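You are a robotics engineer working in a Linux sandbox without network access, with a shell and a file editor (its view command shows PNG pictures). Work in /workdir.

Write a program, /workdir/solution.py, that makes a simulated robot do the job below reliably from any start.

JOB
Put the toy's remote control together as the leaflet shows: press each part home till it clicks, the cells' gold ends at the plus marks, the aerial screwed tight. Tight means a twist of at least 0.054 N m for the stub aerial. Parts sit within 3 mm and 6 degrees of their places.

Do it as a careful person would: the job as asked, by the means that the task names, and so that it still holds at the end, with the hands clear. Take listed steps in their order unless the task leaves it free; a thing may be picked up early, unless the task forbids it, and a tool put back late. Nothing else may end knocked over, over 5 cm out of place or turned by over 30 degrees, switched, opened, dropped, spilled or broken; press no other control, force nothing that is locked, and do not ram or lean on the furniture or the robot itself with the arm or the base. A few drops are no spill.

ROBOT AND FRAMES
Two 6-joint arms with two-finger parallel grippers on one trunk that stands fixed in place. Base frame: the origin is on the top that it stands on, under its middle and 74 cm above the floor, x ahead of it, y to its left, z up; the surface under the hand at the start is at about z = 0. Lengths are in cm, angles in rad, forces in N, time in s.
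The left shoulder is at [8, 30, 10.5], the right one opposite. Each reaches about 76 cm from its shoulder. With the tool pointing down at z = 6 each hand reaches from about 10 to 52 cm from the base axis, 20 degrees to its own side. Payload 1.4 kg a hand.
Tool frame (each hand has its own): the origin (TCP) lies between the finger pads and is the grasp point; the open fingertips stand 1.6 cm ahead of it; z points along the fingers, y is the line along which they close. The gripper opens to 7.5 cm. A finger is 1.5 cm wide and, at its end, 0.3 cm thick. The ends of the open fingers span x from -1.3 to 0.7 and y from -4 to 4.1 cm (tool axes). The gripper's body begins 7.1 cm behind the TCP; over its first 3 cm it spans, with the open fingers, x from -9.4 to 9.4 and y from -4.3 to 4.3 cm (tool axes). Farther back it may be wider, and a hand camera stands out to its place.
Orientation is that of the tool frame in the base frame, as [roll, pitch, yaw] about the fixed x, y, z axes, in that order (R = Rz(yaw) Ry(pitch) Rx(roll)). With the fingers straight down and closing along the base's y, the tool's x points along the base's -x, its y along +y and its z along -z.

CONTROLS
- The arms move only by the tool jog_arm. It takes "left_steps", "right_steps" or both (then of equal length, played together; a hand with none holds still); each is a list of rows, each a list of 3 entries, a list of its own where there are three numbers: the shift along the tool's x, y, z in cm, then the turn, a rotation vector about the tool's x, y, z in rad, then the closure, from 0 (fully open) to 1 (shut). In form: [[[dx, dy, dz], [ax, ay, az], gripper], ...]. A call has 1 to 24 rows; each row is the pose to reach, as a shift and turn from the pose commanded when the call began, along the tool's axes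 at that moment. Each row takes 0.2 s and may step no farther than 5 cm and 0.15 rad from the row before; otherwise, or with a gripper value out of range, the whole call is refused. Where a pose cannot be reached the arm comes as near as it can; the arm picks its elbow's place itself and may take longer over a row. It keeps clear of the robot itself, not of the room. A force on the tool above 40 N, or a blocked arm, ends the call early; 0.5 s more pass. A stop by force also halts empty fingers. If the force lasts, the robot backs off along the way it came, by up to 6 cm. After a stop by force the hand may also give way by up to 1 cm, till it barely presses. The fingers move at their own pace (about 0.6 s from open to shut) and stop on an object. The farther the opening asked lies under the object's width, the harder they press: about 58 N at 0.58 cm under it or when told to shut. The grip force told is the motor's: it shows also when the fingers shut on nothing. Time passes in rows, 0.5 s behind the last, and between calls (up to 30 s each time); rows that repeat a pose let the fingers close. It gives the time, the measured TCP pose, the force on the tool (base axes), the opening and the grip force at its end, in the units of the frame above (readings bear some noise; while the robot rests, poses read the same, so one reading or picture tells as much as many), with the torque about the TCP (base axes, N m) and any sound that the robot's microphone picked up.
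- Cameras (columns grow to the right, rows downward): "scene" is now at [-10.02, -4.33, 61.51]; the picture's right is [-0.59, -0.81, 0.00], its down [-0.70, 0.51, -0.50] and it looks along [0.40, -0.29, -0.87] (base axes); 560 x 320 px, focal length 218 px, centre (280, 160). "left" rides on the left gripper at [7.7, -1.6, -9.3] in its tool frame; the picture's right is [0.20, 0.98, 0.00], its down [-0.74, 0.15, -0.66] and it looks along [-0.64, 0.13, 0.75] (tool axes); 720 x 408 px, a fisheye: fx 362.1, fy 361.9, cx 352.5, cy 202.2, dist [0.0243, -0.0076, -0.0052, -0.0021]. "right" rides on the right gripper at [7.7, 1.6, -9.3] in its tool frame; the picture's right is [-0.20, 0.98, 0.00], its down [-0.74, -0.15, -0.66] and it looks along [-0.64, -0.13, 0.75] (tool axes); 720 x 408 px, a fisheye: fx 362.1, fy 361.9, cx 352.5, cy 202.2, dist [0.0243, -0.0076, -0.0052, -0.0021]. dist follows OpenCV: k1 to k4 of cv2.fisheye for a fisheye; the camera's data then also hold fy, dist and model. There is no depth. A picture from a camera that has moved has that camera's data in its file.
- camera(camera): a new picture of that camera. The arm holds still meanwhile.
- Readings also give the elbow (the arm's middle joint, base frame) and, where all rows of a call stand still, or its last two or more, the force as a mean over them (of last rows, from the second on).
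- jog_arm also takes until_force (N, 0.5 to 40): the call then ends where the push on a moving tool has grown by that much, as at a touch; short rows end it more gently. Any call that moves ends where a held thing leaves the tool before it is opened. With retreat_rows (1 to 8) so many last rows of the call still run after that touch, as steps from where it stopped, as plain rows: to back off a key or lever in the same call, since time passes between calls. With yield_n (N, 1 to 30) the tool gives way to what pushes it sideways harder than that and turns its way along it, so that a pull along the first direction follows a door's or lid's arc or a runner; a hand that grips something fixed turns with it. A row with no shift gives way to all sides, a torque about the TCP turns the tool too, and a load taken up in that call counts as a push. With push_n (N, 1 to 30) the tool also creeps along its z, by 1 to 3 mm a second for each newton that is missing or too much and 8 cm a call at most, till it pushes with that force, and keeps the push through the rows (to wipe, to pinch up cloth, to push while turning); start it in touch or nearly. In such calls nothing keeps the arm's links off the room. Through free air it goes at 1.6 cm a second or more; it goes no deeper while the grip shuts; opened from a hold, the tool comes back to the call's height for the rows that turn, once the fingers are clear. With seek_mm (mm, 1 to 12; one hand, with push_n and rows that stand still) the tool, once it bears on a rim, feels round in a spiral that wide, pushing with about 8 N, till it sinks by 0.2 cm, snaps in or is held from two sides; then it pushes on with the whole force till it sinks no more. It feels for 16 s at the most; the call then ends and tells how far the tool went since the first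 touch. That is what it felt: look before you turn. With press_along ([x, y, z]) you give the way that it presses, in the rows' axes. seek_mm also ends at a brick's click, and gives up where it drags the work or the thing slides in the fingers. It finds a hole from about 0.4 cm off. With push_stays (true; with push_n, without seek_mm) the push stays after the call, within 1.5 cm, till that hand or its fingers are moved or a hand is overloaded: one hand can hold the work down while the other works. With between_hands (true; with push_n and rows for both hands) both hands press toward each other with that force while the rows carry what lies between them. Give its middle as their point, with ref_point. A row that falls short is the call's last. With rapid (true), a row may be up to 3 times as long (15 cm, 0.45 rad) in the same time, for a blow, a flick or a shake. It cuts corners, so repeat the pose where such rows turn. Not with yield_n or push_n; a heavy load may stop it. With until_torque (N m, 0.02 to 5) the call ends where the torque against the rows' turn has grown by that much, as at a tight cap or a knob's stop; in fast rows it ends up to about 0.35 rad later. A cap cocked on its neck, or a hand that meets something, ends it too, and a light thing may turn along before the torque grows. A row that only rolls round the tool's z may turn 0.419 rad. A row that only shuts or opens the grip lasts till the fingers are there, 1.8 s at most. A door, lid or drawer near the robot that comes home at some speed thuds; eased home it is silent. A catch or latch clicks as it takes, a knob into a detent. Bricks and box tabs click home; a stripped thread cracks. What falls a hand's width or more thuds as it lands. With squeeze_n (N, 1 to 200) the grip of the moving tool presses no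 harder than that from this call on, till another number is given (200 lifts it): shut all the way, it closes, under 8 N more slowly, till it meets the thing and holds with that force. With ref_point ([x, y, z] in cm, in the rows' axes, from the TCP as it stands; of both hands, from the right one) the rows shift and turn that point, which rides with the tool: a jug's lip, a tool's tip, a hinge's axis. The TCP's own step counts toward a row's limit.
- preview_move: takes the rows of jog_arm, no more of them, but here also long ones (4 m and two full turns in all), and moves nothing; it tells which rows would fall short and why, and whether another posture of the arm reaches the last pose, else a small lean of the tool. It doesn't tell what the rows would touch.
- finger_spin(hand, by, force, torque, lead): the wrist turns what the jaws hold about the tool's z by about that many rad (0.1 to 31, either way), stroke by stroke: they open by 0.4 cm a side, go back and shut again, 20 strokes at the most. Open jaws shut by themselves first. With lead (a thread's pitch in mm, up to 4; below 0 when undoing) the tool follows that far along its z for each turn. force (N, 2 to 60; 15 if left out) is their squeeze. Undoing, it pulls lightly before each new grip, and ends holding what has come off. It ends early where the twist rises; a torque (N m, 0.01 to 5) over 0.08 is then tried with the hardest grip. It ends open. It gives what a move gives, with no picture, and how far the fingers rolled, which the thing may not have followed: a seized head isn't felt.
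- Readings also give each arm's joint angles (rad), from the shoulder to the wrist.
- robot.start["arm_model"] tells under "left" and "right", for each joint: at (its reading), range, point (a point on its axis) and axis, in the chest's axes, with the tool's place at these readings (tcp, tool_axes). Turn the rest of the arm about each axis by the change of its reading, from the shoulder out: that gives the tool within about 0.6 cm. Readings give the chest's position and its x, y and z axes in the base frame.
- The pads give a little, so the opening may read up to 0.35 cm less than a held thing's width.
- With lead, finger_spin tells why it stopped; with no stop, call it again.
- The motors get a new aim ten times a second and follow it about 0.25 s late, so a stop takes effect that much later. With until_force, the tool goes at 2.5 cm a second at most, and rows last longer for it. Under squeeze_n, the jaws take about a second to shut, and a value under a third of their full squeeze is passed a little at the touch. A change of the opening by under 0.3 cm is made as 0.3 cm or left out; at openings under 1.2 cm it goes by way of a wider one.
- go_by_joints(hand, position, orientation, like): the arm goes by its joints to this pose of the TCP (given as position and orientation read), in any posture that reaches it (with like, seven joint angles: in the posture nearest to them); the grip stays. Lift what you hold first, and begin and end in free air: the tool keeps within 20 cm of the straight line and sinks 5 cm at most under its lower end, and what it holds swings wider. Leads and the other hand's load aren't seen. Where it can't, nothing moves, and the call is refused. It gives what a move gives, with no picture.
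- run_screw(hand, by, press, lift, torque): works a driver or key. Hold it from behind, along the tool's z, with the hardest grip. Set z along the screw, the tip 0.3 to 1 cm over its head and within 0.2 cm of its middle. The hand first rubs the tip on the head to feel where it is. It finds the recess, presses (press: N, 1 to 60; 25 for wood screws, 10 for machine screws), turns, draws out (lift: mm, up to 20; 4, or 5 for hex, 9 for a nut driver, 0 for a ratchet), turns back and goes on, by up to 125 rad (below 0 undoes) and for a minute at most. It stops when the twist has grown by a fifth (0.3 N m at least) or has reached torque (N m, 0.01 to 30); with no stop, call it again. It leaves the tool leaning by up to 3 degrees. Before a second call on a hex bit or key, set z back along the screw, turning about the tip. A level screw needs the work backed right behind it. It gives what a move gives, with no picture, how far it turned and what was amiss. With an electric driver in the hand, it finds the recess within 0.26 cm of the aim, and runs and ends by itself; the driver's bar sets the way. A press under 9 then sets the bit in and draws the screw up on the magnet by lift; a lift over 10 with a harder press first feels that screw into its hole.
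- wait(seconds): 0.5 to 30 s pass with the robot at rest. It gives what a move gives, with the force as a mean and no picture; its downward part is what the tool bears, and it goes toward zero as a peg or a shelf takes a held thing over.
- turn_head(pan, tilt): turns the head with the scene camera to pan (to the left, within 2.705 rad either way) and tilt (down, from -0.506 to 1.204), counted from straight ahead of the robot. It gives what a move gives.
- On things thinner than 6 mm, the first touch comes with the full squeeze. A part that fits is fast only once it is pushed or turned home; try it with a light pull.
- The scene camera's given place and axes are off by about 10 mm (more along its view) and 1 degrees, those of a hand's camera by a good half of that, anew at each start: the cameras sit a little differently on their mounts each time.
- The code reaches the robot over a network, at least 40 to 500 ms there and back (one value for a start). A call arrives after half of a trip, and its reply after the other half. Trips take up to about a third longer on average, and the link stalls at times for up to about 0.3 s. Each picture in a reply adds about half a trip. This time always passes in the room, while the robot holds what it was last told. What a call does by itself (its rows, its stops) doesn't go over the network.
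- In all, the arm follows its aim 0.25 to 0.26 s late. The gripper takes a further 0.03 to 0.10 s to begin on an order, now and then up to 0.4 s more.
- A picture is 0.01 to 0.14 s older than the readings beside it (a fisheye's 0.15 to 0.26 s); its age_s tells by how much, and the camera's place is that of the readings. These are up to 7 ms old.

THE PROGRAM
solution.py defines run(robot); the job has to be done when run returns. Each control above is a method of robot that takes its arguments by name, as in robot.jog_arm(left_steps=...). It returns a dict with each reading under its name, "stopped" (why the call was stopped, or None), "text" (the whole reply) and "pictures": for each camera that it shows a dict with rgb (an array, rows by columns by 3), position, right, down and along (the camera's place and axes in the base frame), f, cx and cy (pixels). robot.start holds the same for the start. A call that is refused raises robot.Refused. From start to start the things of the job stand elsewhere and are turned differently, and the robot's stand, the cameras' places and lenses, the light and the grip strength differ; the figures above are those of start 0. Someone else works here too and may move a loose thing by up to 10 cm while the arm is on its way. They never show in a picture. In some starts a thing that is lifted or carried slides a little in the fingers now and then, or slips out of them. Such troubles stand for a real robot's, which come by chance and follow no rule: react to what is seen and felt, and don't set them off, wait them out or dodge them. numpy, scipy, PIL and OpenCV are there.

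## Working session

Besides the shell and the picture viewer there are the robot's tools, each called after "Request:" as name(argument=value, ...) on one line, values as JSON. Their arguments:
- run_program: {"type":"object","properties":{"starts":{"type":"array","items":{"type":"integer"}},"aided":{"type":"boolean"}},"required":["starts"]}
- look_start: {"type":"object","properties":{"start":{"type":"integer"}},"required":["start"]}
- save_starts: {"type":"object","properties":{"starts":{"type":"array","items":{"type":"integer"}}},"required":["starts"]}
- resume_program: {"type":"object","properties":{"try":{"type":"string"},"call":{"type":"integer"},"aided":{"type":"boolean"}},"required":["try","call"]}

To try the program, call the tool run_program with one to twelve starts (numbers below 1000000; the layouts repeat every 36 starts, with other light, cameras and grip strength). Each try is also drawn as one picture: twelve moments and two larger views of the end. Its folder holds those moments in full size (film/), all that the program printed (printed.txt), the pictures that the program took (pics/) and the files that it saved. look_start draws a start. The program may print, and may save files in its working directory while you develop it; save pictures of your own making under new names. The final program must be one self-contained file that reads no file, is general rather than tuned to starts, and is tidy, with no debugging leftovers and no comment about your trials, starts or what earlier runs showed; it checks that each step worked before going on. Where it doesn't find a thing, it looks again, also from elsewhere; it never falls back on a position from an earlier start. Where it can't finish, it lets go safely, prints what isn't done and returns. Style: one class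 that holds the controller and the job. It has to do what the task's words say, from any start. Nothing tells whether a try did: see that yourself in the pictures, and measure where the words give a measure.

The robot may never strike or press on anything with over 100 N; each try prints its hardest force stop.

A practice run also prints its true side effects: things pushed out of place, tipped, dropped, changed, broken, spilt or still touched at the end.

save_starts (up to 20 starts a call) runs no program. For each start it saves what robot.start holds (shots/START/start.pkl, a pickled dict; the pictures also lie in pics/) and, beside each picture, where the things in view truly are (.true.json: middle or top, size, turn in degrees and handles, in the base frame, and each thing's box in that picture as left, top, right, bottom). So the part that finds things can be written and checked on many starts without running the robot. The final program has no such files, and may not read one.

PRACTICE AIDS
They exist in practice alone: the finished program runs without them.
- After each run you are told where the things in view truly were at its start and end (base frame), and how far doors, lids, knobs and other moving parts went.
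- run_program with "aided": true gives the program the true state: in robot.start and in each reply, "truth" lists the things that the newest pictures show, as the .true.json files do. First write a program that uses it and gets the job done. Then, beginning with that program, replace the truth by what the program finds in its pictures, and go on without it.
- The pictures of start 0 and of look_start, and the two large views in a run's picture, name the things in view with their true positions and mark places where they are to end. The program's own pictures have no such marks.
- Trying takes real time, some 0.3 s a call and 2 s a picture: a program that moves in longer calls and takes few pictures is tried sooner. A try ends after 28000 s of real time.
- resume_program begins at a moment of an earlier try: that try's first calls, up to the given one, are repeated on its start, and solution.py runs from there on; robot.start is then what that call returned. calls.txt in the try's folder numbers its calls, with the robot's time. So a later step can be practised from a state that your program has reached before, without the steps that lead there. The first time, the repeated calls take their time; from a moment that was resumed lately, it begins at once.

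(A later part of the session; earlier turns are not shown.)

```bash
cd /workdir; cat src/b_parts.py; cat src/f_look.py
```

```text
# ---------------------------------------------------------------- the parts

TABLE, NAVY, PALE, DARK, RED, ORANGE, SKY, GREEN, GOLD, STEEL = range(10)

# Each colour against the table's: brightness, red over green, blue over green (as logs), spread of the hue.
TONES = [(TABLE, 0.05, 0.0, 0.0, 0.05), (TABLE, -0.3, 0.0, 0.0, 0.05), (TABLE, -0.65, -0.03, -0.02, 0.05),
         (NAVY, -0.6, 0.1, 0.54, 0.1), (NAVY, -1.0, -0.02, 0.48, 0.11), (NAVY, -1.55, -0.03, 0.62, 0.15),
         (PALE, 0.4, 0.33, 0.12, 0.07), (PALE, 0.0, 0.29, 0.1, 0.07), (PALE, -0.3, 0.26, 0.08, 0.06),
         (DARK, -0.85, 0.3, 0.13, 0.08), (DARK, -1.3, 0.17, 0.07, 0.1), (DARK, -1.9, 0.3, 0.0, 0.16),
         (RED, -0.55, 1.45, 0.0, 0.2), (RED, -0.9, 1.2, 0.02, 0.18),
         (ORANGE, -0.2, 0.96, -0.59, 0.15), (ORANGE, -0.8, 0.79, -0.46, 0.15), (ORANGE, -1.3, 0.8, -0.4, 0.15),
         (SKY, -0.13, -0.45, 0.49, 0.14), (SKY, -0.7, -0.6, 0.42, 0.14),
         (GREEN, -0.62, -0.6, -0.33, 0.1), (GREEN, -1.1, -0.62, -0.32, 0.1),
         (GREEN, -0.62, -0.27, -0.17, 0.07), (GREEN, -1.0, -0.33, -0.2, 0.07),
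         (GOLD, -0.25, 0.47, -0.9, 0.2), (GOLD, -0.7, 0.25, -0.8, 0.2), (GOLD, 0.2, 0.45, -0.5, 0.12)]

BOARD_ROW, CELL_ROW, STUD = 1.15, -1.905, 6.86
RIM, CELL_RADIUS, REST_TOP = 1.15, 0.69, 0.6
TIP, TIP_X, GIVE = 1.6, 0.16, 0.027


def disc(x, y, radius, z, tag=DARK):
    return rod(x, y, radius, z, z + 0.005, tag)


def case_solids():
    solids = [block(0, 0, 14.9, 6.1, 0, 0.25, NAVY), block(0, -0.74, 14, 0.24, 0, RIM, NAVY),
              rod(0, BOARD_ROW, 0.29, 0.25, 1.17, NAVY), rod(STUD, BOARD_ROW, 0.19, RIM, 3.38, PALE),
              rod(-STUD, BOARD_ROW, 0.2, RIM, 1.62, NAVY)]
    for side in (1, -1):
        solids += [block(side * 6.865, 0, 1.27, 6.2, 0, RIM, NAVY), block(0, side * 2.982, 12.46, 0.236, 0, RIM, NAVY),
                   rod(side * 5.62, BOARD_ROW, 0.4, 0.25, 1.17, NAVY), rod(side * 5.62, BOARD_ROW, 0.18, 1.17, 1.7, NAVY),
                   rod(side * STUD, CELL_ROW, 0.2, RIM, 1.62, NAVY),
                   block(side * 2.81, CELL_ROW, 3.04, 1.24, 0.25, 0.26, PALE)]
        for x in (1.0, 4.62):
            solids.append(block(side * x, CELL_ROW, 0.42, 2.0, 0.25, 0.63, NAVY))
            solids += [block(side * x, CELL_ROW + y, 0.42, 0.25, 0.25, RIM, NAVY) for y in (0.875, -0.875)]
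    for x in (-5.61, 0, 5.61):
        tab = block(x, CELL_ROW, 0.54, 1.0, 0.25, 1.58, NAVY)
        solids += [tab, loft(tab.high, block(x, CELL_ROW, 0.08, 1.0, 0, 1.74, PALE).high, PALE)]
    return solids


def board_solids():
    """The sides of the can and of the pins mirror the board, so only their tops show pale."""
    solids = [block(0, 0, 12.2, 2.9, 0, 0.16, GREEN), block(1.9, 0, 1.62, 1.79, 0.16, 1.07, GREEN),
              block(1.9, 0, 1.62, 1.79, 1.07, 1.08, PALE), rod(0, 0, 0.2, 0.16, 0.63, DARK)]
    for side in (1, -1):
        pins = [(-1.9, side * 0.7)] + [(side * 4.1 + x, y) for x in (0.5, -0.5) for y in (0.5, -0.5)]
        solids += [disc(side * 5.6, 0, 0.19, 0.16)] + [disc(x, y, 0.125, 0.7, PALE) for x, y in pins]
    return solids


def switch_solids(upper_face):
    """Bare metal looks pale or dark as the light falls; only a face that is turned up is always pale."""
    return [upper_face, block(0, 0, 2, 2, 0, 0.9, STEEL), rod(0, 0, 0.51, 0.9, 1.21, DARK, 0.23),
            rod(0, 0, 0.2, 1.21, 2.66, STEEL)]


def face_solids():
    solids = [block(0, 0, 15, 3.8, 0, 1.44, ORANGE), disc(6.83, 0, 0.27, 1.44)]
    solids += [disc(x, 0, 0.62, 1.44) for x in (-4.1, 0, 4.1)]
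    for side in (1, -1):
        arrow = side * np.array([(1.51, 0), (1.02, 0.26), (1.02, -0.26)])
        solids += [prism(arrow + (4.1, 0), 1.44, 1.445, DARK), prism(arrow[:, ::-1] - (4.1, 0), 1.44, 1.445, DARK)]
    return solids


def aerial_solids():
    return [rod(0, 0, 0.666, 0, 1.34, DARK), rod(0, 0, 0.666, 1.34, 1.89, DARK, 0.35), rod(0, 0, 0.317, 1.89, 6.48, DARK, 0.228),
            rod(0, 0, 0.224, 6.48, 6.58, RED, 0.324), rod(0, 0, 0.324, 6.58, 6.95, RED), rod(0, 0, 0.324, 6.95, 7.2, RED, 0.18)]


def cell_solids():
    return moved(pose(turn=PI / 2 * EY), [rod(0, 0, 0.68, -2.5, 0.86, GREEN), rod(0, 0, 0.695, 0.86, 2.5, GOLD)])


def finger_solids(opening):
    """Both fingers in the tool's frame; each ring is z, the far x, the inner y and the outer y."""
    rings = [(1.44, -0.4, -0.02, 0.275), (-1.21, -2.87, 0.08, 0.74), (-6.16, -6.7, 0.39, 2.8)]
    solids = []
    for side in (1, -1):
        loops = [[(x, side * (opening / 2 + y), z) for x, y in ((0.72, inner), (0.72, outer), (far, outer), (far, inner))]
                 for z, far, inner, outer in rings]
        solids += [loft(a, b, DARK) for a, b in zip(loops, loops[1:])]
    return solids


def kind(solids, colours, period=2 * PI, stand=0.0):
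    """A kind of part; period is the turn about its z after which it looks the same (0: any), stand its z on the table."""
    low, high = bounds(solids)
    return Rec(solids=solids, colours=colours, period=period, stand=stand, low=low, high=high, middle=(low + high) / 2,
               lift=max(4.5, high[2] + 1))


KINDS = {
    "case": kind(case_solids(), [NAVY, ORANGE]),
    "rest": kind([block(0, 0, 16, 12.4, REST_TOP - 0.02, REST_TOP, PALE)], [PALE], PI),
    "board": kind(board_solids(), [GREEN]),
    "switch": kind(switch_solids(block(0, 0, 2, 2, 0.9, 0.902, PALE)), [PALE], PI / 2),
    "button": kind([rod(0, 0, 0.815, 0, 0.54, RED), rod(0, 0, 0.58, 0.54, 1.58, RED),
                    rod(0, 0, 0.58, 1.58, 1.8, RED, 0.46)], [RED], 0),
    "module": kind([block(0, 0, 1.3, 2.6, 0, 0.87, SKY)], [SKY], PI),
    "face cover": kind(face_solids(), [ORANGE]),
    "knob": kind([rod(0, 0, 0.75, 0, 0.97, DARK), rod(0, 0, 0.75, 0.97, 1.17, STEEL, 0.61)], [DARK], 0),
    "aerial": kind(aerial_solids(), [DARK], 0),
    "cell": kind(cell_solids(), [GREEN, GOLD], stand=CELL_RADIUS),
    "battery cover": kind([block(0, 0, 15, 2.35, 0, 1.19, NAVY)], [NAVY], PI),
}
KINDS["case"].high[2] = 1.75
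SURE = 1.05
LARGE = ["case", "rest", "face cover", "battery cover"]
SMALL = ["board", "aerial", "module", "button"] + 2 * ["cell", "lying switch", "knob"]


def new_thing(name):
    """A thing with its pose in the base frame, in_tool while a hand holds it and seated once it is put in the case.

    It is fast when it is known to sit home, and stuck when a light pull did not free it. One that has tumbled may lie
    in any way; if it has been handled, even astray, on top of something else. Sightings of one group show it at one
    and the same spot, and trust rates the best of these.
    """
    return Rec(name=name, kind=KINDS[name], pose=None, trust=0.0, group=None, holder=None, in_tool=None, anchor=None,
               place=None, seated=None, fast=False, stuck=False, handled=False, tumbled=False, astray=False, pushes=0)


def upright(name):
    return name.replace("lying ", "").replace("propped ", "")


def reshape(thing, name, astray=False):
    thing.name, thing.kind, thing.astray = name, KINDS[name], astray


def grasp(x, tip, yaw, pitch=0.0):
    """The tool in a part's frame, with its fingertips at that x and height; at yaw 0 it closes along the part's y."""
    turn = rotation(yaw * EZ) @ rotation(pitch * EY) @ DOWN
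    return pose((x, 0, tip + 0.45 * abs(np.sin(pitch))), turn) @ pose((-0.05, 0, -TIP))


def poke(yaw, pitch):
    """The tool with the lowest part of its fingertips at the origin."""
    return pose(turn=rotation(yaw * EZ) @ rotation(pitch * EY) @ DOWN) @ pose((0.5 * np.sign(pitch) - TIP_X, 0, -TIP))


def grasps(width, spots, tip, yaws=(0, PI), pitches=(0, -0.2, 0.2, -0.4, 0.4, -0.6, 0.6), ground=0.0, spare=1.6):
    """Ways to hold a part; spots are x and cost, ground is the height of what lies under the open fingertips."""
    return [Rec(tool=grasp(x, tip, yaw, pitch), width=width, cost=cost + 3 * abs(pitch), ground=ground, spare=spare, feels=True)
            for x, cost in spots for yaw in yaws for pitch in pitches]


def slanted(hold, slant, opening):
    """A hold leant sideways, so that one fingertip stands that much higher than the other."""
    tips = pose(carry(hold.tool, (0.05, 0, TIP)))
    lift = max(0, hold.ground + 0.05 + 0.6 * abs(slant) - tips[2, 3])
    return shifted(tips @ pose(turn=slant / opening * np.cross(EZ, hold.tool[:3, 1])) @ inverse(tips) @ hold.tool, lift * EZ)


ROUND = np.arange(12) * PI / 6
GRASPS = {
    "case": grasps(6.2, [(0, 0), (2.5, 0.5), (-2.5, 0.5)], 0.3),
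    "board": grasps(1.79, [(1.9, 0)], 0.4, ground=0.16, spare=0.75),
    "switch": grasps(2.0, [(0, 0)], 0.28, ROUND[::3]),
    "button": grasps(1.16, [(0, 0)], 0.9, ROUND),
    "module": grasps(2.6, [(0, 0)], 0.28),
    "face cover": grasps(3.8, [(0, 0)], 0.7),
    "knob": grasps(1.5, [(0, 0)], 0.3, ROUND),
    "aerial": grasps(1.36, [(0, 0)], 0.5, ROUND, (0,)),
    "cell": grasps(1.38, [(0, 0), (1.2, 0.8), (-1.2, 0.8)], -0.2, ground=-CELL_RADIUS),
    "battery cover": grasps(2.35, [(-3, 0)], 0.8, (0,)) + grasps(2.35, [(3, 0)], 0.8, (PI,)),
}


def add_lying(name, roll, spot, width, tip, foot, leans, solids=None):
    """Adds the kind and the holds of a part that has rolled over about its x and lies on its side or is propped on its tip.

    It is held at the height spot of its own, with the fingertips that high over the table. Set down on the edge of its
    foot at one of the leans, it falls upright.
    """
    solids, rolled = solids or KINDS[upright(name)].solids, pose(turn=roll * EX)
    low, high = bounds(moved(rolled, solids))
    lying = shifted(rolled, (0, -(low[1] + high[1]) / 2, -low[2]))
    form = KINDS[name] = kind(moved(lying, solids), KINDS[upright(name)].colours)
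    form.tipped = [pose(-foot * EY, lean * EX) @ pose(foot * EY) @ inverse(lying) for lean in leans]
    across = flat(0, carry(lying, spot * EZ)[1], 0, -PI / 2)
    GRASPS[name] = [Rec(tool=across @ grasp(0, tip, yaw, lean * np.cos(yaw)), width=width, ground=0.0,
                        cost=abs(lean - 0.6) / 2 + 9 * (lean > 0.6) * (lean - 0.6), spare=1.6, feels=tip < 0.4)
                    for yaw in (0, PI) for lean in (0.7, 0.6, 0.5, 0.4, 0.2, 0, -0.2, -0.4, -0.6)]


SWITCH_ON_SIDE = switch_solids(block(0, 1.001, 2, 0.002, 0, 0.9, PALE))
add_lying("lying switch", PI / 2, 0.5, 2.0, 0.4, 1.0, (0.37, 0.55), SWITCH_ON_SIDE)
add_lying("propped switch", PI / 2 + 0.43, 0.5, 2.0, 0.4, 1.0, (0.37, 0.55), SWITCH_ON_SIDE)
add_lying("lying knob", PI / 2, 0.55, 1.5, 0.25, 0.75, (0.37, 0.55))
add_lying("lying button", PI / 2 + 0.22, 1.2, 1.16, 0.15, 0.815, (0.37, 0.55))
add_lying("lying aerial", PI / 2 + 0.06, 4.6, 0.53, 0.05, 0.666, (0.04,))

PUSHES = (8, 12, 17, 22, 27, 31)
GRIP, THREAD, TIGHT = 55, 8 * PI, 0.054


def place(name, x, y, z, rim, entered, spot=None, gap=0.0, pushes=PUSHES, free=False, tilt=0.0):
    """A part's place in the case.

    Beside its pins it comes to rest rim above it; below entered it is on them. It takes the pushes while it is held.
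    Once it is let go, fingertips that are gap apart press it at spot; a part with no such spot does not click. Unless
    it is free, the fingers close across the case, leaning by tilt.
    """
    return Rec(name=name, pose=flat(x, y, z), rim=rim, entered=entered, pushes=pushes, free=free, tilt=tilt, gap=gap,
               spot=None if spot is None else np.add((x, y, z), spot))


PLACES = [place("board", 0, BOARD_ROW, 1.2, 0.57, 0.35, (1.9, 0, 1.08)),
          *[place("switch", x, BOARD_ROW, 1.36, 0.54, 0.33, (0, 0, 0.9), 1.3) for x in (4.1, -4.1)],
          place("button", 0, BOARD_ROW, 1.36, 0.5, 0.25, pushes=(8,)),
          place("module", -1.9, BOARD_ROW, 1.36, 0.54, 0.33, (0, 0, 0.87), 1.3),
          place("face cover", 0, 1.18, 1.2, 2.2, 0.35, (-1.7, 0, 1.44), 1.3),
          *[place("knob", x, BOARD_ROW, 3.26, 0.8, 0.45, (0, 0, 1.17), free=True) for x in (4.1, -4.1)],
          place("aerial", STUD, BOARD_ROW, 3.0, 0.4, 0.2, pushes=(8,), free=True),
          *[place("cell", x, CELL_ROW, 1.36, 1.0, 0.78, (0, 0, 0.6), 0.7, (), tilt=0.15) for x in (2.81, -2.81)],
          place("battery cover", 0, -1.92, 1.2, 0.7, None, (0, 0, 1.19), pushes=())]

    # ------------------------------------------------------------ looking with the hands

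    def calibrate_camera(self, arm):
        """Finds where the camera sits on its hand from the outline of the open fingers."""
        picture = self.call("camera", camera=arm.hand)["pictures"][arm.hand]
        arm.white = table_colour(picture)
        given = inverse(camera_of(picture)) @ tool_of(self.reading, arm.hand)
        shot = develop(picture, arm.white, None)
        shot.hidden[335:] = True
        fingers = finger_solids(self.opening(arm))
        _, guess = search(shot, fingers, [DARK], given, lattice(np.eye(3), (1.2, 1.2, 1.6), (6, 6, 4)), count=600)
        result = fit([(shot, fingers, [])], guess, belief(given, [0.5, 0.5, 0.6] + [0.012] * 3), (10, 7, 5, 3, 2, 1.5))
        arm.mount = inverse(result.pose)
        if result.quality < 0.55 and len(self.shunned) < 4:
            raise RuntimeError(f"the {arm.hand} fingers can't be made out")

    def snap(self, arm):
        """A new picture; its floor is set to the height of the thing in view once the fingers have felt that."""
        picture = self.call("camera", camera=arm.hand)["pictures"][arm.hand]
        shot = develop(picture, arm.white, self.tool(arm) @ arm.mount)
        shot.arm, shot.joints, shot.floor = arm, self.joints(arm) - arm.bias, None
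        shot.fingers = finger_solids(self.opening(arm)), inverse(arm.mount)
        shot.hidden = paint(shot, *shot.fingers)
        shot.hidden[392:] = True
        shot.hidden[345:, :290] = shot.hidden[345:, 420:] = True
        return shot

    def solids(self, thing):
        """A thing's solids; the case's include what sits fast in it."""
        if thing is not self.case:
            return thing.kind.solids
        return sum([moved(t.seated, t.kind.solids) for t in self.things if t.fast], thing.kind.solids)

    def masked(self, shot, thing):
        """The shot without what may hide a thing: its neighbours, parts loose in the case and the part in the fingers."""
        view = inverse(shot.camera)
        hidden = shot.hidden.copy()
        for t in self.things:
            if t is thing or t.pose is None or t.fast or t is self.rest or t is self.case:
                continue
            vague = t.seated is not None or t.tumbled and thing is self.case
            if t is shot.arm.held:
                hidden |= paint(shot, t.kind.solids, inverse(shot.arm.mount) @ t.in_tool, 1)
            elif t.holder is None and t.kind is not thing.kind and (t.trust > SURE or vague):
                hidden |= paint(shot, t.kind.solids, view @ t.pose, 9 if vague else 1)
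        return Rec(**dict(vars(shot), hidden=hidden))

    def beyond(self, thing, spot):
        """How far a spot lies outside a thing, as seen from above."""
        if thing.pose is None or thing.holder is not None:
            return np.inf
        return box_gaps([column(thing.pose, thing.kind.low, thing.kind.high)], np.array([(*spot[:2], 0)]))[0]
< truncated lines 277-302 >
... def remote_in(self, shot):
        return [(self.solids(self.case), inverse(shot.camera) @ self.case.pose)]

    def rate(self, shot, thing, T, prior, spans=(6, 4, 2.5, 1.5), others=()):
        """Fits a thing's edges, beginning at T in the camera's frame, and rates the fit by edges and colours."""
        solids = self.solids(thing)
        result = fit([(shot, solids, others)], T, prior, spans)
        probes = probes_of(solids, result.pose, 2000, others)
        result.score = likeness(shot, probes, thing.kind.colours, result.pose[None], 0.05)[0]
        result.merit = result.score + result.quality if result.count > 15 else 0.0
        result.trust = result.merit * result.count / (result.count + 15)
        return result

    def examine(self, shot, thing, guess, reach, turn):
        """The best fit of a thing that lies within reach and turn of a guessed pose."""
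        solids, colours, period = self.solids(thing), thing.kind.colours, thing.kind.period
        view = inverse(shot.camera)
        T = view @ guess
        others = self.remote_in(shot) if thing.astray else []
        results = [self.rate(shot, thing, T, self.lying_belief(shot, thing, T), others=others)] if turn < 1 else []
        if results and results[0].quality > 0.72 and results[0].score > 0.5:
            return results[0]
        axes = np.c_[view[:3, :2], unit(T[:3, 3]) / abs(view[:3, 2] @ unit(T[:3, 3]))]
        rise = self.lying_belief(shot, thing, T).rise
        size = (thing.kind.high - thing.kind.low)[:2].max()
        step = 0.09 if size > 10 else 0.26
        count = int(min(turn, period / 2) / step)
        _, T = search(shot, solids, colours, T, lattice(axes, (reach, reach, 0), (6, 6, 0)), np.arange(-count, count + 1) * step)
        for flip in (0, PI) if count * step > 2 and size > 4 else (0,):
            shifts = lattice(axes, (reach / 5, reach / 5, 1.5 * rise), (4, 4, 2 if rise > 0.3 else 0))
            _, fine = search(shot, solids, colours, T @ flat(0, 0, 0, flip), shifts,
                             np.array([0, -1, 1]) * step / 3 if period else (0,), 500)
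            results.append(self.rate(shot, thing, fine, self.lying_belief(shot, thing, fine), others=others))
        return max(results, key=lambda result: result.merit)

    def rivals(self, shot, thing, T):
        """The other small things that are taken to lie where this one would, at that pose in the camera's frame."""
        middle, twins = carry(shot.camera @ T, thing.kind.middle), max(1.4, np.linalg.norm(T[:3, 3]) / 12)
        others = [t for t in self.things[len(LARGE):] if t is not thing and t.pose is not None and t.holder is None]
        gaps = [np.linalg.norm((carry(t.pose, t.kind.middle) - middle)[:2]) for t in others]
        return [t for t, gap in zip(others, gaps) if thing.name not in LARGE and (
            gap < twins if upright(t.name) == upright(thing.name) else gap < 1.4 and t.seated is None)]

    def plausible(self, shot, thing, T):
        """Tells whether a thing can lie at that pose in the camera's frame; astray, it must not be a bit of the remote."""
        middle = carry(shot.camera @ T, thing.kind.middle)
        if not self.may_lie(middle[None])[0]:
            return False
        if not thing.astray:
            return not (thing.tumbled and thing.handled and self.beyond(self.case, middle) < -0.3)
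        points = carry(T, probes_of(thing.kind.solids, T, 300).points)
        rows, columns, _ = look_up(shot, project(shot.lens, points))
        own = sum(shot.odds[colour, rows, columns] for colour in thing.kind.colours)
        behind = np.isin(cast(self.remote_in(shot), unit(points))[1], thing.kind.colours)
        borne = any(self.beyond(t, middle) < thing.kind.high[0] + 0.5 for t in self.things if t is not thing)
        return borne and 0.3 < middle[2] < 8 and (thing.name in LARGE or own @ behind < 0.65 * own.sum())

    def candidates(self, shot, thing, reach, turn, anywhere):
        """The good fits of a thing near where it was last seen, else anywhere in the picture."""
        def good(result):
            clear = result.quality > 0.45 and result.score > 0.25 and result.merit > 0.9
            if not (clear or result.quality > 0.62 and result.count > 200):
                return False
            return self.plausible(shot, thing, result.pose) and not any(
                upright(t.name) == upright(thing.name) or t.trust > result.trust for t in self.rivals(shot, thing, result.pose))

        view, results = self.masked(shot, thing), []
        if thing.tumbled and thing.pose is not None:
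            height = max(self.support(thing, thing.pose[:2, 3]).height, thing.astray * thing.pose[2, 3])
            guess = flat(*thing.pose[:2, 3], height, yaw_of(thing.pose))
            results = [self.examine(view, thing, guess, *scope) for scope in ((1.0, 0.2), (reach, PI))]
        elif thing.pose is not None:
            results = [self.examine(view, thing, thing.pose, reach, turn if thing.trust else PI)]
        results = [result for result in results if good(result)]
        if anywhere and not any(result.merit > 1.2 for result in results):
            reach = 0.6 + (thing.kind.high - thing.kind.low).max() / 4
            others = [self.examine(view, thing, guess, reach, PI) for guess in self.patches(view, thing)[:4]]
            least = max([result.merit + 0.15 for result in results], default=1.05)
            results += [result for result in others if good(result) and result.merit > least and result.quality > 0.5]
        return results

    def locate(self, shot, thing, reach=1.5, turn=0.2, anywhere=False):
        """Finds a thing in a picture and notes its pose; for one that has tumbled, each way of lying is tried."""
        known = thing.name, thing.astray
        names = [name for name in KINDS if upright(name) == upright(thing.name)]
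        if thing.astray or thing.tumbled and thing.handled:
            self.locate(shot, self.case)
        forms = [(name, astray) for name in names for astray in (False, True) if thing.handled or not astray]
        found = []
        for name, astray in forms if thing.tumbled else [known]:
            reshape(thing, name, astray)
            for result in self.candidates(shot, thing, reach, turn, anywhere):
                inside = thing.tumbled and self.beyond(self.case, (shot.camera @ result.pose)[:2, 3]) < 0
                found.append((result.merit - 0.2 * (astray != inside) - 0.05 * (name != known[0]), (name, astray), result))
        _, form, best = max(found, key=lambda entry: entry[0], default=(0, known, None))
        reshape(thing, *form)
        if best is not None:
            if thing.name == "face cover" and self.end_for_end(shot, best.pose):
                turned = best.pose @ flat(0, 0, 0, PI)
                best = self.rate(self.masked(shot, thing), thing, turned, self.lying_belief(shot, thing, turned))
            self.note(shot, thing, best)
        return best

    def blocked(self, shot, boxes):
        """The pixels that show the robot or one of the boxes."""
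        view = inverse(shot.camera)
        mask = paint(shot, [box_solid(*box) for box in boxes + self.stand], view, 0)
        for arm in self.arms.values():
            centres, radii = self.balls(arm, self.joints(arm))
            own = arm is getattr(shot, "arm", None)
            for centre, radius in list(zip(carry(view, centres), radii))[:(arm.links < 2).sum() if own else None]:
                if centre[2] > radius:
                    size = radius * shot.lens.focal[0] / (centre[2] if shot.lens.dist is None else np.linalg.norm(centre))
                    mask |= np.linalg.norm(pixel_grid(shot.lens) - project(shot.lens, centre), axis=2) < 0.85 * size
        return mask

    def patches(self, shot, thing):
        """Poses at the patches of a thing's colours and about its size, the likeliest first.

        The outlines of the robot and the leaflet are known only roughly, so patches are taken with and without them.
        """
        extent = thing.kind.high - thing.kind.low
        blocked = self.blocked(shot, self.room[:2])
        core = distance_transform_edt(blocked) > 22
        hidden = shot.hidden
        if thing is not self.case and not thing.astray and self.case.pose is not None:
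            hidden = hidden | paint(shot, *self.remote_in(shot)[0], 3)
        found = []
        for mask, doubt in ((hidden | blocked, 0), (hidden, 0.4)):
            for pixels in blobs(Rec(odds=shot.odds, hidden=mask), thing.kind.colours, 40):
                middle = thing.kind.low[2] + 0.45 * extent[2]
                spot = on_plane(shot.lens, shot.camera, pixels.mean(0), middle + thing.kind.stand)
                spot = on_plane(shot.lens, shot.camera, pixels.mean(0), middle + self.support(thing, spot).height)
                distance = np.linalg.norm(spot - shot.camera[:3, 3])
                share = len(pixels) * (distance / shot.lens.focal[0]) ** 2 / (extent[0] * extent[1])
                away = 0 if thing.pose is None else np.linalg.norm(spot[:2] - thing.pose[:2, 3])
                free = self.may_lie(spot[None])[0] and core[tuple(pixels.T[::-1])].mean() < 0.5
                fresh = all(np.linalg.norm(guess[:2, 3] - spot[:2]) > 0.7 for _, guess in found)
                if 0.25 < share < 3.5 and distance < 55 and away < 22 and free and fresh:
                    found.append((abs(np.log(share)) + away / 8 + doubt, flat(*spot[:2], self.support(thing, spot).height)))
        return [guess for _, guess in sorted(found, key=lambda entry: entry[0])]

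    def has_moved(self, thing, seen, variances):
        turn = wrap(yaw_of(seen) - yaw_of(thing.pose), thing.kind.period) if thing.name in LARGE else 0
        shift = np.linalg.norm(seen[:2, 3] - thing.pose[:2, 3])
        return shift > 0.8 + 2 * np.sqrt(variances[:2].sum()) or abs(turn) > 0.03 + 3 * np.sqrt(variances[5])

    def note(self, shot, thing, result):
        """Takes a sighting into the things' poses and into the arm's calibration."""
        arm = shot.arm
        seen = shot.camera @ result.pose
        J = sensitivity(arm, shot.joints + arm.bias, seen[:3, 3])
        if thing.group is None or self.has_moved(thing, seen, np.diag(J @ arm.spread @ J.T)):
            self.groups += 1
            thing.group, thing.trust = self.groups, 0.0
        for rival in self.rivals(shot, thing, result.pose):
            rival.pose = rival.group = None
        support = self.support(thing, seen[:2, 3])
        if result.quality > 0.55 and support.firm and not thing.tumbled and shot.floor is None and arm.held is None:
            noise = np.linalg.inv(result.information + 1e-3 * np.eye(6)) * 4 + np.diag([0.1 ** 2] * 3 + [0.006 ** 2] * 3)
            self.sightings = self.sightings[:48] + self.sightings[48:][-40:] + [Rec(
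                hand=arm.hand, joints=shot.joints, in_tool=arm.mount @ result.pose, height=support.height,
                group=thing.group, information=np.linalg.inv(noise))]
            solve_errors(self.arms, self.sightings)
            shot.camera = forward(arm, shot.joints + arm.bias) @ arm.mount
        self.put(thing, shot.camera @ result.pose)
        thing.trust = max(thing.trust, result.trust)
        if thing is self.case:
            self.read_marks(shot, result.pose)

    def read_marks(self, shot, T):
        """Adds up, for each cell's bay, how much redder its end towards the aerial is than the other."""
        spots = np.array([[(x + way, CELL_ROW, 0.27) for way in (1, -1)] for x in (2.81, -2.81)])
        patches = spots[:, :, None] + lattice(np.eye(3), (0.2, 0.2, 0), (1, 1, 0))
        rows, columns, shown = look_up(shot, project(shot.lens, carry(T, patches)))
        self.plus += (shot.odds[RED, rows, columns] * shown).mean(2) @ (1, -1)

    def end_for_end(self, shot, T):
        """Tells whether the face cover's arrows and its hole for the aerial show at the other end than in that pose."""
        marks = np.array([(6.83, 0, 1.44), (5.28, 0, 1.44), (2.92, 0, 1.44), (-4.1, 1.18, 1.44), (-4.1, -1.18, 1.44)])
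        rows, columns, shown = look_up(shot, project(shot.lens, carry(T, np.array([marks, marks * (-1, -1, 1)]))))
        here, there = ((1 - shot.odds[ORANGE, rows, columns]) * shown).sum(1)
        return there > here + 0.5

    def put(self, thing, T):
        thing.pose = T
        if thing is self.case:
            for part in self.things:
                if part.seated is not None:
                    part.pose = T @ part.seated

    def viewpoints(self, arm, point, distance, headings, leans):
        """Tool poses from which the camera has the point just beyond the fingertips."""
        sight = arm.mount[:3, :3] @ unit((0, -0.22, 1))
        bearing = np.arctan2(*(point - arm.points[0])[1::-1])
        poses = []
        for heading, lean in zip(headings, leans):
            turn = rotation(bearing * EZ) @ rotation((lean[0], -lean[1], 0)) @ rotation(heading * EZ) @ DOWN
            poses.append(pose(point - turn @ (sight * distance + arm.mount[:3, 3]), turn))
        return np.array(poses)

    def vantage(self, arm, point, distance=20, heading=0.0, lean=(0.0, 0.1)):
        """The clear pose for a look at the point that is nearest to the one asked, or None."""
        options = np.array([(h, side, ahead) for h in np.arange(-1.8, 1.9, 0.45) for side in (0, -0.3, 0.3, -0.6, 0.6)
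                            for ahead in (-0.7, -0.5, -0.3, -0.1, 0.1, 0.3, 0.5, 0.75)])
        poses = self.viewpoints(arm, point, distance, options[:, 0], options[:, 1:])
        joints = backward(arm, poses)
        room, near, fenced = self.clearance(arm, joints, partner=self.other(arm).held is not None)
        costs = 0.4 * abs(options[:, 0] - heading) + abs(options[:, 1:] - lean).sum(1) + 0.3 * np.maximum(3 - room, 0)
        costs[(leeway(arm, joints) < 0.05) | (room < 1.5) | (near < 1.5) | (fenced < 2.5)] = np.inf
        return poses[costs.argmin()] if np.isfinite(costs.min()) else None

    def measure_held(self, shot, loose=False):
        """Fits the pose of the part in the fingers, which is near its anchor unless it has slid."""
        arm = shot.arm
        part, view = arm.held, inverse(arm.mount)
        axes = view[:3, :3]
        T = view @ part.in_tool
        if not loose:
            pitch = 0.03 if part.kind.high[0] > 2 else 0.008
            prior = belief(view @ part.anchor, [0.15, 0.06, 0.02, 0.008, pitch, 0.012], axes)
            return self.rate(shot, part, T, prior, (4, 2.5, 1.5), self.remote_in(shot))
        if part.kind.high[0] > 2:
            shifts, sigmas = lattice(axes, (1.0, 0.1, 0.9), (8, 1, 6)), [0.5, 0.08, 0.5, 0.02, 0.2, 0.02]
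        else:
            shifts, sigmas = lattice(axes, (0, 0.1, 0.8), (0, 1, 8)), [0.15, 0.08, 0.25, 0.02, 0.06, 0.02]
        _, guess = search(shot, part.kind.solids, part.kind.colours, T, shifts)
        return self.rate(shot, part, guess, belief(T, sigmas, axes), (8, 6, 4, 2.5, 1.5))
```

```bash
cd /workdir; cat dev/x_seek.py dev/replay.py dev/exs.py; cat dev/devcls.py
```

```text
def run(robot):
    d = make(robot); d.reading = robot.start; arm = d.busy; d.state(arm, 'start')
    def look():
        d.call('camera', camera=arm.hand); c = [t for t in d.truth if 'case' in t['name']]
        log('   truth', d.truth_rel('battery cover'), c and (c[0]['centre'], c[0]['yaw']))
    look()
    d.jog(arm, [np.zeros(6)] * 4, push_n=10, seek_mm=4, press_along=(-d.tool(arm)[2, :3]).tolist()); d.state(arm, 'seek'); log(d.reading['t']); look()
    d.rise(arm, 3); look()
    log('END')
exec(open('/workdir/dev/lib.py').read())
for _f in [''.join(open(f).read() for f in sorted(glob.glob('/workdir/src/[e-y]_*.py')))]: exec(compile(_f,'cls','exec'))
exec(open('/workdir/dev/devcls.py').read().replace("open('log.txt', 'w')","sys.stdout").split('class Dev')[0])
class Off(Assembler):
    def trace(s,*a): pass
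    def get(s,n,k=0): return [t for t in s.things if t.name==n][k]
def rundir(run):
    r,s=str(run).split(':'); return f'/workdir/runs/{int(r):03d}_start{s}'
def snaps(d): return sorted(int(os.path.basename(f)[4:-4]) for f in glob.glob(d+'/snap*.pkl'))
def picfile(d,i):
    P=sorted((int(os.path.basename(f).split('_')[0]),f) for f in glob.glob(d+'/pics/*.png') if 'scene' not in f); S=snaps(d)
    return P[S.index(i)-len(S)][1]
def load(run,i):
    d=rundir(run); D=pickle.load(open(f'{d}/snap{i:03d}.pkl','rb')); a=thaw(Off.__new__(Off),D['state']); h=D['hand']
    D['picture']['rgb']=cv2.imread(picfile(d,i))[:,:,::-1].copy()
    a.call=lambda *x,**k:dict(pictures={h:D['picture']}); a.D=D
    return a,a.snap(a.arms[h])
def state(run,k): return thaw(Off.__new__(Off),pickle.load(open(f'{rundir(run)}/state{k}.pkl','rb')))
def layout(s):
    f='/workdir/dev/layouts.json'
    if os.path.exists(f): return json.load(open(f))[s%36]
    seen={}
    for c in ['scene','right','left']:
        for t in json.load(open(f'/workdir/shots/{s%36}/pics/000_{c}.true.json'))['things']: seen[(t['name'],tuple(t['centre']))]=t
    return list(seen.values())
def world(s):
    st=pickle.load(open(f'/workdir/shots/{s}/start.pkl','rb')); a=Off(Rec(start=st)); a.call=lambda *x,**k:dict(pictures=st['pictures'])
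    for arm in a.arms.values(): arm.caution=0
    for t in sorted(layout(s),key=lambda t:'rest' not in t['name']):
        th=[k for k in a.things if k.name==TN.get(t['name']) and k.pose is None]
        if th: th=th[0]; th.pose=flat(*t['centre'][:2],t['centre'][2] if th.name=='cell' else a.support(th,t['centre'][:2]).height,np.radians(t['yaw'])); th.truth=t; th.trust=1.3
    a.things=[t for t in a.things if t.pose is not None]
    a.shots=a.photograph_room()[:1]; a.calibrate_head(a.shots); a.map_room(a.shots)
    return a
def truth_rel(self, name):
    c = [t for t in self.truth if t['name'] == 'remote control case']
    if not c: return None
    C = inverse(flat(*c[0]['centre'][:2], 0, np.radians(c[0]['yaw'])))
    out = [(carry(C, t['centre']).round(2).tolist(), t['foot_top_z'], round(float(wrap(t['yaw'] - c[0]['yaw'], 360))), t['tilt']) for t in self.truth if TN.get(t['name'], '').endswith(upright(name))]
    return [o for o in out if np.linalg.norm(o[0][:2]) < 8]
# exs.py run:start snap ... -> /tmp/sN.pkl
import pickle,sys,types
exec(open('/workdir/dev/replay.py').read())
for k,spec in enumerate(sys.argv[1:]):
    r,s,i=spec.split(':'); pickle.dump(pickle.load(open(f'{rundir(r+":"+s)}/snap{int(i):03d}.pkl','rb'))['state'],open(f'/tmp/s{k}.pkl','wb'))


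import pickle, time, traceback, os
np.set_printoptions(suppress=True, linewidth=200, precision=2)
TN = {'remote control case': 'case', 'parts rest': 'rest', 'circuit board': 'board', 'lever switch': 'lying switch', 'horn button': 'button', 'radio module': 'module',
      'face cover': 'face cover', 'lever knob': 'knob', 'stub aerial': 'aerial', 'battery cell': 'cell', 'battery cover': 'battery cover'}
LOG = open('log.txt', 'w')
def log(*a):
    print(*a, file=LOG); LOG.flush()
def fmt(T): return np.r_[T[:3, 3], np.degrees(Rotation.from_matrix(T[:3, :3]).as_euler('xyz'))].round(2).tolist()
def tw(o): return f'{o[:3].round(2).tolist()} {np.degrees(o[3:]).round(1).tolist()}'
def freeze(d):
    idx = lambda x, L: None if x is None else [t is x for t in L].index(True)
    ts = [Rec(**dict(vars(t), kind=None, place=idx(t.place, PLACES))) for t in d.things]
    arms = {h: Rec(**dict(vars(a), held=idx(a.held, d.things))) for h, a in d.arms.items()}
    st = {k: v for k, v in vars(d).items() if k not in ('robot', 'things', 'case', 'rest', 'arms', 'picture', 'reading', 'shots', 'dropped')}
    st.update(things=ts, arms=arms, busy=d.busy.hand, reading={k: v for k, v in d.reading.items() if k not in ('pictures', 'arm_model')})
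    return st
def thaw(d, st):
    vars(d).update(st)
    for t in d.things: t.kind = KINDS[t.name]; t.place = None if t.place is None else PLACES[t.place]
    for a in d.arms.values(): a.held = None if a.held is None else d.things[a.held]
    d.case, d.rest = d.things[:2]; d.busy = d.arms[vars(d).get('busy', 'right')]; vars(d).setdefault('shunned', []); vars(d).setdefault('thread', None)
    for t in d.things:
        for k, v in dict(handled=t.place is not None, stuck=False, tumbled=False, astray=False, pushes=0).items(): vars(t).setdefault(k, v)
    for a in d.arms.values(): vars(a).setdefault('span', d.opening(a) if a.held else 0); vars(a).setdefault('trail', [])
    for a in d.arms.values():
        if 'shift' not in vars(a):
            a.shift = np.zeros(3); e = np.diag(np.r_[OFFSETS, .15, .15, .2]); e[6:, :6] = -jacobian(a, a.home, a.tool[:3, 3])[:3] * OFFSETS; a.prior = e @ e.T; a.spread = np.diag(np.r_[np.zeros(6), [.01] * 3]) + np.pad(a.spread, (0, 3)); d.old = True
    if 'fences' not in vars(d):
        d.fences = [(flat(*arm.points[0, :2]), (-3.3, -10, 0), (3.3, 10, 6.4)) for arm in d.arms.values()] + [(T, np.add(low, 0.8), np.subtract(high, 0.8)) for T, low, high in d.stand[:2]]
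    return d
class Enough(Exception): pass
class Dev(Assembler):
    limit = 1900; calls = 0; dropped = None; truth = []; pressing = False; pressed = -9; step = 0; skipping = 0; stop_after = 99
    def call(self, control, **a):
        if self.calls > self.limit: raise Enough()
        try: r = super().call(control, **a)
        finally: self.calls += 1
        if control == 'camera':
            self.picture = r['pictures'][a['camera']]; self.truth = r.get('truth', [])
            if self.dropped is not None:
                c = [t for t in self.truth if TN.get(t['name'], '#').endswith(upright(self.dropped.name)) and np.linalg.norm(self.dropped.pose[:2, 3] - t['centre'][:2]) < 12]
                if c: log('   LANDED', [(t['centre'], t['foot_top_z'], t['yaw'], t['tilt']) for t in c]); self.dropped = None
        else:
            extra = [l for l in r['text'].split('\n') if not l.startswith(('t:', 'stops so far', 'left_', 'right_', 'chest', 'head', 'left joints', 'right joints'))]
            if extra or r['stopped']: log('   !!', f'c{self.calls}', r['stopped'], extra)
        return r
    def grip(self, arm, force):
        super().grip(arm, force); r = self.reading; self.gripped = r['t']; log('   grip', f'c{self.calls}', self.opening(arm), r[arm.hand + '_gripper_force'], r[arm.hand + '_ft_force']); return r
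    def snap(self, arm):
        shot = super().snap(arm); shot.n = self.calls
        pickle.dump(dict(picture=dict(self.picture, rgb=None), hand=arm.hand,  state=freeze(self)), open(f'snap{self.calls:03d}.pkl', 'wb'))
        return shot
    def terr(self, thing):
        c = [t for t in self.truth if TN.get(t['name'], '#').endswith(upright(thing.name))]
        if not c: return ''
        mid = carry(thing.pose, (thing.kind.high + thing.kind.low) / 2)
        t = min(c, key=lambda t: np.linalg.norm(mid[:2] - t['centre'][:2])); e = mid[:2] - t['centre'][:2]
        return f'e{np.linalg.norm(e):.1f}' + (' WRONG' if np.linalg.norm(e) > 3 and thing.name not in LARGE or np.linalg.norm(e) > 5 else '')
    def locate(self, shot, thing, *a, **k):
        t0 = time.process_time(); r = super().locate(shot, thing, *a, **k)
        if r is not None or thing.pose is not None:
            log(f' loc {shot.n} {shot.arm.hand[0]} {thing.name}', None if r is None else f'q{r.quality:.2f} s{r.score:.2f} n{r.count} {fmt(thing.pose)} {self.terr(thing)}', f'{time.process_time() - t0:.1f}s')
        if r is not None: pickle.dump((thing.name, [t.name for t in self.things if t.fast] if thing is self.case else None, r.pose), open(f'fit{shot.n:03d}.pkl', 'ab'))
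        return r
    def measure_held(self, shot, *a, **k):
        r = super().measure_held(shot, *a, **k); p = shot.arm.held
        log(f' held {shot.n} {p.name} {a} q{r.quality:.2f} s{r.score:.2f} n{r.count} d', tw(np.kron(np.eye(2), p.in_tool[:3, :3]) @ offset(p.in_tool, shot.arm.mount @ r.pose)), 'open', self.opening(shot.arm))
        pickle.dump((p.name, None, r.pose), open(f'fit{shot.n:03d}.pkl', 'ab'))
        return r
    def sticks(self, arm):
        r = super().sticks(arm); log('   sticks', r, self.truth_rel(arm.held.name)); return r
    def sits(self, part, seat):
        r = super().sits(part, seat); log('   sits', r, self.truth_rel(part.name)); return r
    def truth_rel(self, name):
        c = [t for t in self.truth if t['name'] == 'remote control case']
        if not c: return None
        C = inverse(flat(*c[0]['centre'][:2], 0, np.radians(c[0]['yaw'])))
        out = [(carry(C, t['centre']).round(2).tolist(), t['foot_top_z'], round(float(wrap(t['yaw'] - c[0]['yaw'], 360))), t['tilt']) for t in self.truth if TN.get(t['name'], '').endswith(upright(name))]
        return [o for o in out if np.linalg.norm(o[0][:2]) < 8]
    def get(self, name, k=0): return [t for t in self.things if t.name == name][k]
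    def trace(self, what, value):
        log('  ', what, f'c{self.calls}', tw(value) if isinstance(value, np.ndarray) and value.shape == (6,) else str(value).replace('np.float64', '').replace('array', ''))
        if what == 'TROUBLE' and 'slipped' in str(value):
            arm = [a for a in self.arms.values() if a.held][0]; self.dropped = arm.held; log('   SLIP', arm.held.name, fmt(self.tool(arm) @ arm.held.in_tool), 'since grip', round(self.reading['t'] - self.gripped, 1))
        if what == 'TROUBLE' and len(self.shunned) >= 7: raise Enough()
        if what == 'TROUBLE':
            log('      at', ' < '.join(f'{f.name}:{f.lineno}' for f in traceback.extract_tb(value.__traceback__)[::-1] if f.name not in ('attempt',)))
    def tune(self, arm):
        super().tune(arm); log('   bias', f'c{self.calls}', np.degrees(arm.bias).round(1), arm.shift.round(1), np.degrees(np.sqrt(np.diag(arm.spread)[:6])).round(2))
    def state(self, arm, tag):
        r = self.reading; h = arm.hand
        rel = inverse(self.case.pose) @ self.tool(arm) @ arm.held.in_tool if arm.held else inverse(self.case.pose) @ self.tool(arm) @ pose((0, 0, TIP))
        log('  ', tag, f'c{self.calls}', *np.round(fmt(rel), 2), 'F', *r[h + '_ft_force'], 'o', r[h + '_opening'])
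    def compare(self, arm, seat, *a):
        m = super().compare(arm, seat, *a)
        if self.pressed == self.calls - 1: self.state(arm, 'TAP'); log('      truth', self.truth_rel(arm.held.name))
        return m
    def regrip(self, arm):
        super().regrip(arm); log('   regrip', self.truth_rel('aerial'), fmt(self.case.pose))
    def checkpoint(self):
        pickle.dump(freeze(self), open(f'state{self.calls}.pkl', 'wb'))
    def touch(self, arm, *a, **k):
        r = super().touch(arm, *a, **k); self.pressed = self.calls; self.state(arm, f'touch'); return r
    def press(self, arm, *a, **k):
        self.pressing = True
        try: return super().press(arm, *a, **k)
        finally: self.pressing = False; self.pressed = self.calls
    def jog(self, arm, *a, **k):
        r = super().jog(arm, *a, **k)
        if self.pressing: self.state(arm, 'press')
        return r
    def attempt(self, step, *a):
        if self.skipping: self.skipping -= 1; return
        if self.step > self.stop_after: return
        self.checkpoint(); c, t0 = self.calls, time.process_time(); name = a[0].name if a and hasattr(a[0], 'name') else step.__name__
        log('STEP', self.step, name, 'CHECKPOINT', self.calls)
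        super().attempt(step, *a); self.step += 1
        log('DONE', name, f'calls {self.calls - c} cpu {time.process_time() - t0:.0f} t {self.reading["t"]:.0f}', self.truth_rel(name) if a and hasattr(a[0], 'name') else '')
STATE = None
def make(robot):
    if STATE is None: return Dev(robot)
    import base64, zlib
    key = lambda s: sum(np.abs(np.subtract(s['reading'][h + '_position'], robot.start[h + '_position'])).sum() for h in HANDS) if 'left_position' in robot.start else abs(s['reading']['t'] - robot.start.get('t', 0))
    d = thaw(Dev.__new__(Dev), min([pickle.loads(zlib.decompress(base64.b64decode(s))) for s in STATE], key=key)); d.robot = robot; d.skipping = d.step
    return d
def run(robot, stop_after=99):
    d = make(robot); d.stop_after = stop_after
    try: d.work()
    except Enough: log('ENOUGH'); print('ENOUGH')
    except Exception: log(traceback.format_exc()); print('CRASH')
    log('END', d.calls)
```

```bash
cd /workdir; export OMP_NUM_THREADS=1; cat dev/cat.py | head -40; sed -n 38,66p src/f_look.py; python dev/cat.py 1 full 49:157:1006r 49:162:953r 49:157:978r 49:162:925r
```

```text
# cat.py scale crop run:start:ids ...
import sys,os,cv2,numpy as np
exec(open('/workdir/dev/replay.py').read())
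sc=float(sys.argv[1]); mode=sys.argv[2]; ims=[]
for spec in sys.argv[3:]:
  run_,ids=spec.rsplit(':',1); d=rundir(run_)
  for i in ids.split(','):
    raw=i.endswith('r'); cl=i.endswith('c'); i=int(i.rstrip('rc')); a,shot=load(run_,i); F=[]
    try:
        f=open(f'{d}/fit{i:03d}.pkl','rb')
        while not raw: F.append(pickle.load(f))
    except (EOFError,FileNotFoundError): pass
    F=[(n,a.solids(a.case) if n=='case' else KINDS[n].solids,T) for n,s,T in F]
    F=list({(n,)+tuple((T[:3,3]/3).round()):(n,s,T) for n,s,T in F}.values())
    items=[visible_edges(shot,s,T,[(b[1],b[2]) for b in F if b[0]!=n],0.12/sc).pixels for n,s,T in F]
    crop=None if mode=='auto' and items else [0,0,720,408] if mode in('full','auto') else [int(v) for v in mode.split(',')]
    ims.append(draw(classes(shot)[:,:,::-1] if cl else a.D['picture']['rgb'],items[-1:] if crop is None else items,crop,sc,text=f'{run_}:{i}'))
cv2.imwrite('/workdir/pics/m.png',sheet(ims,1560))
        hidden = shot.hidden.copy()
        for t in self.things:
            if t is thing or t.pose is None or t.fast or t is self.rest or t is self.case:
                continue
            vague = t.seated is not None or t.tumbled and thing is self.case
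            if t is shot.arm.held:
                hidden |= paint(shot, t.kind.solids, inverse(shot.arm.mount) @ t.in_tool, 1)
            elif t.holder is None and t.kind is not thing.kind and (t.trust > SURE or vague):
                hidden |= paint(shot, t.kind.solids, view @ t.pose, 9 if vague else 1)
        return Rec(**dict(vars(shot), hidden=hidden))

    def beyond(self, thing, spot):
        """How far a spot lies outside a thing, as seen from above."""
        if thing.pose is None or thing.holder is not None:
            return np.inf
        return box_gaps([column(thing.pose, thing.kind.low, thing.kind.high)], np.array([(*spot[:2], 0)]))[0]

    def support(self, thing, spot):
        """The height at which a thing lies at a spot. It is not firm when astray, nor is a cell at the rest's edge."""
        gap = np.inf if thing.name in LARGE else self.beyond(self.rest, spot)
        perched = thing.name == "cell" and -0.8 < gap < 2.9
        raised = 0.45 if perched else (gap < 0) * (1.5 if thing.name == "board" else REST_TOP)
        if thing.astray and self.beyond(self.case, spot) < 1.5:
            raised = 1.5
        return Rec(height=thing.kind.stand + raised, raised=raised > 0, firm=not (perched or thing.astray))

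    def lying_belief(self, shot, thing, T):
        """A thing that lies firm lies flat, as far as the arm's own pose is known."""
        world = shot.camera @ T
```

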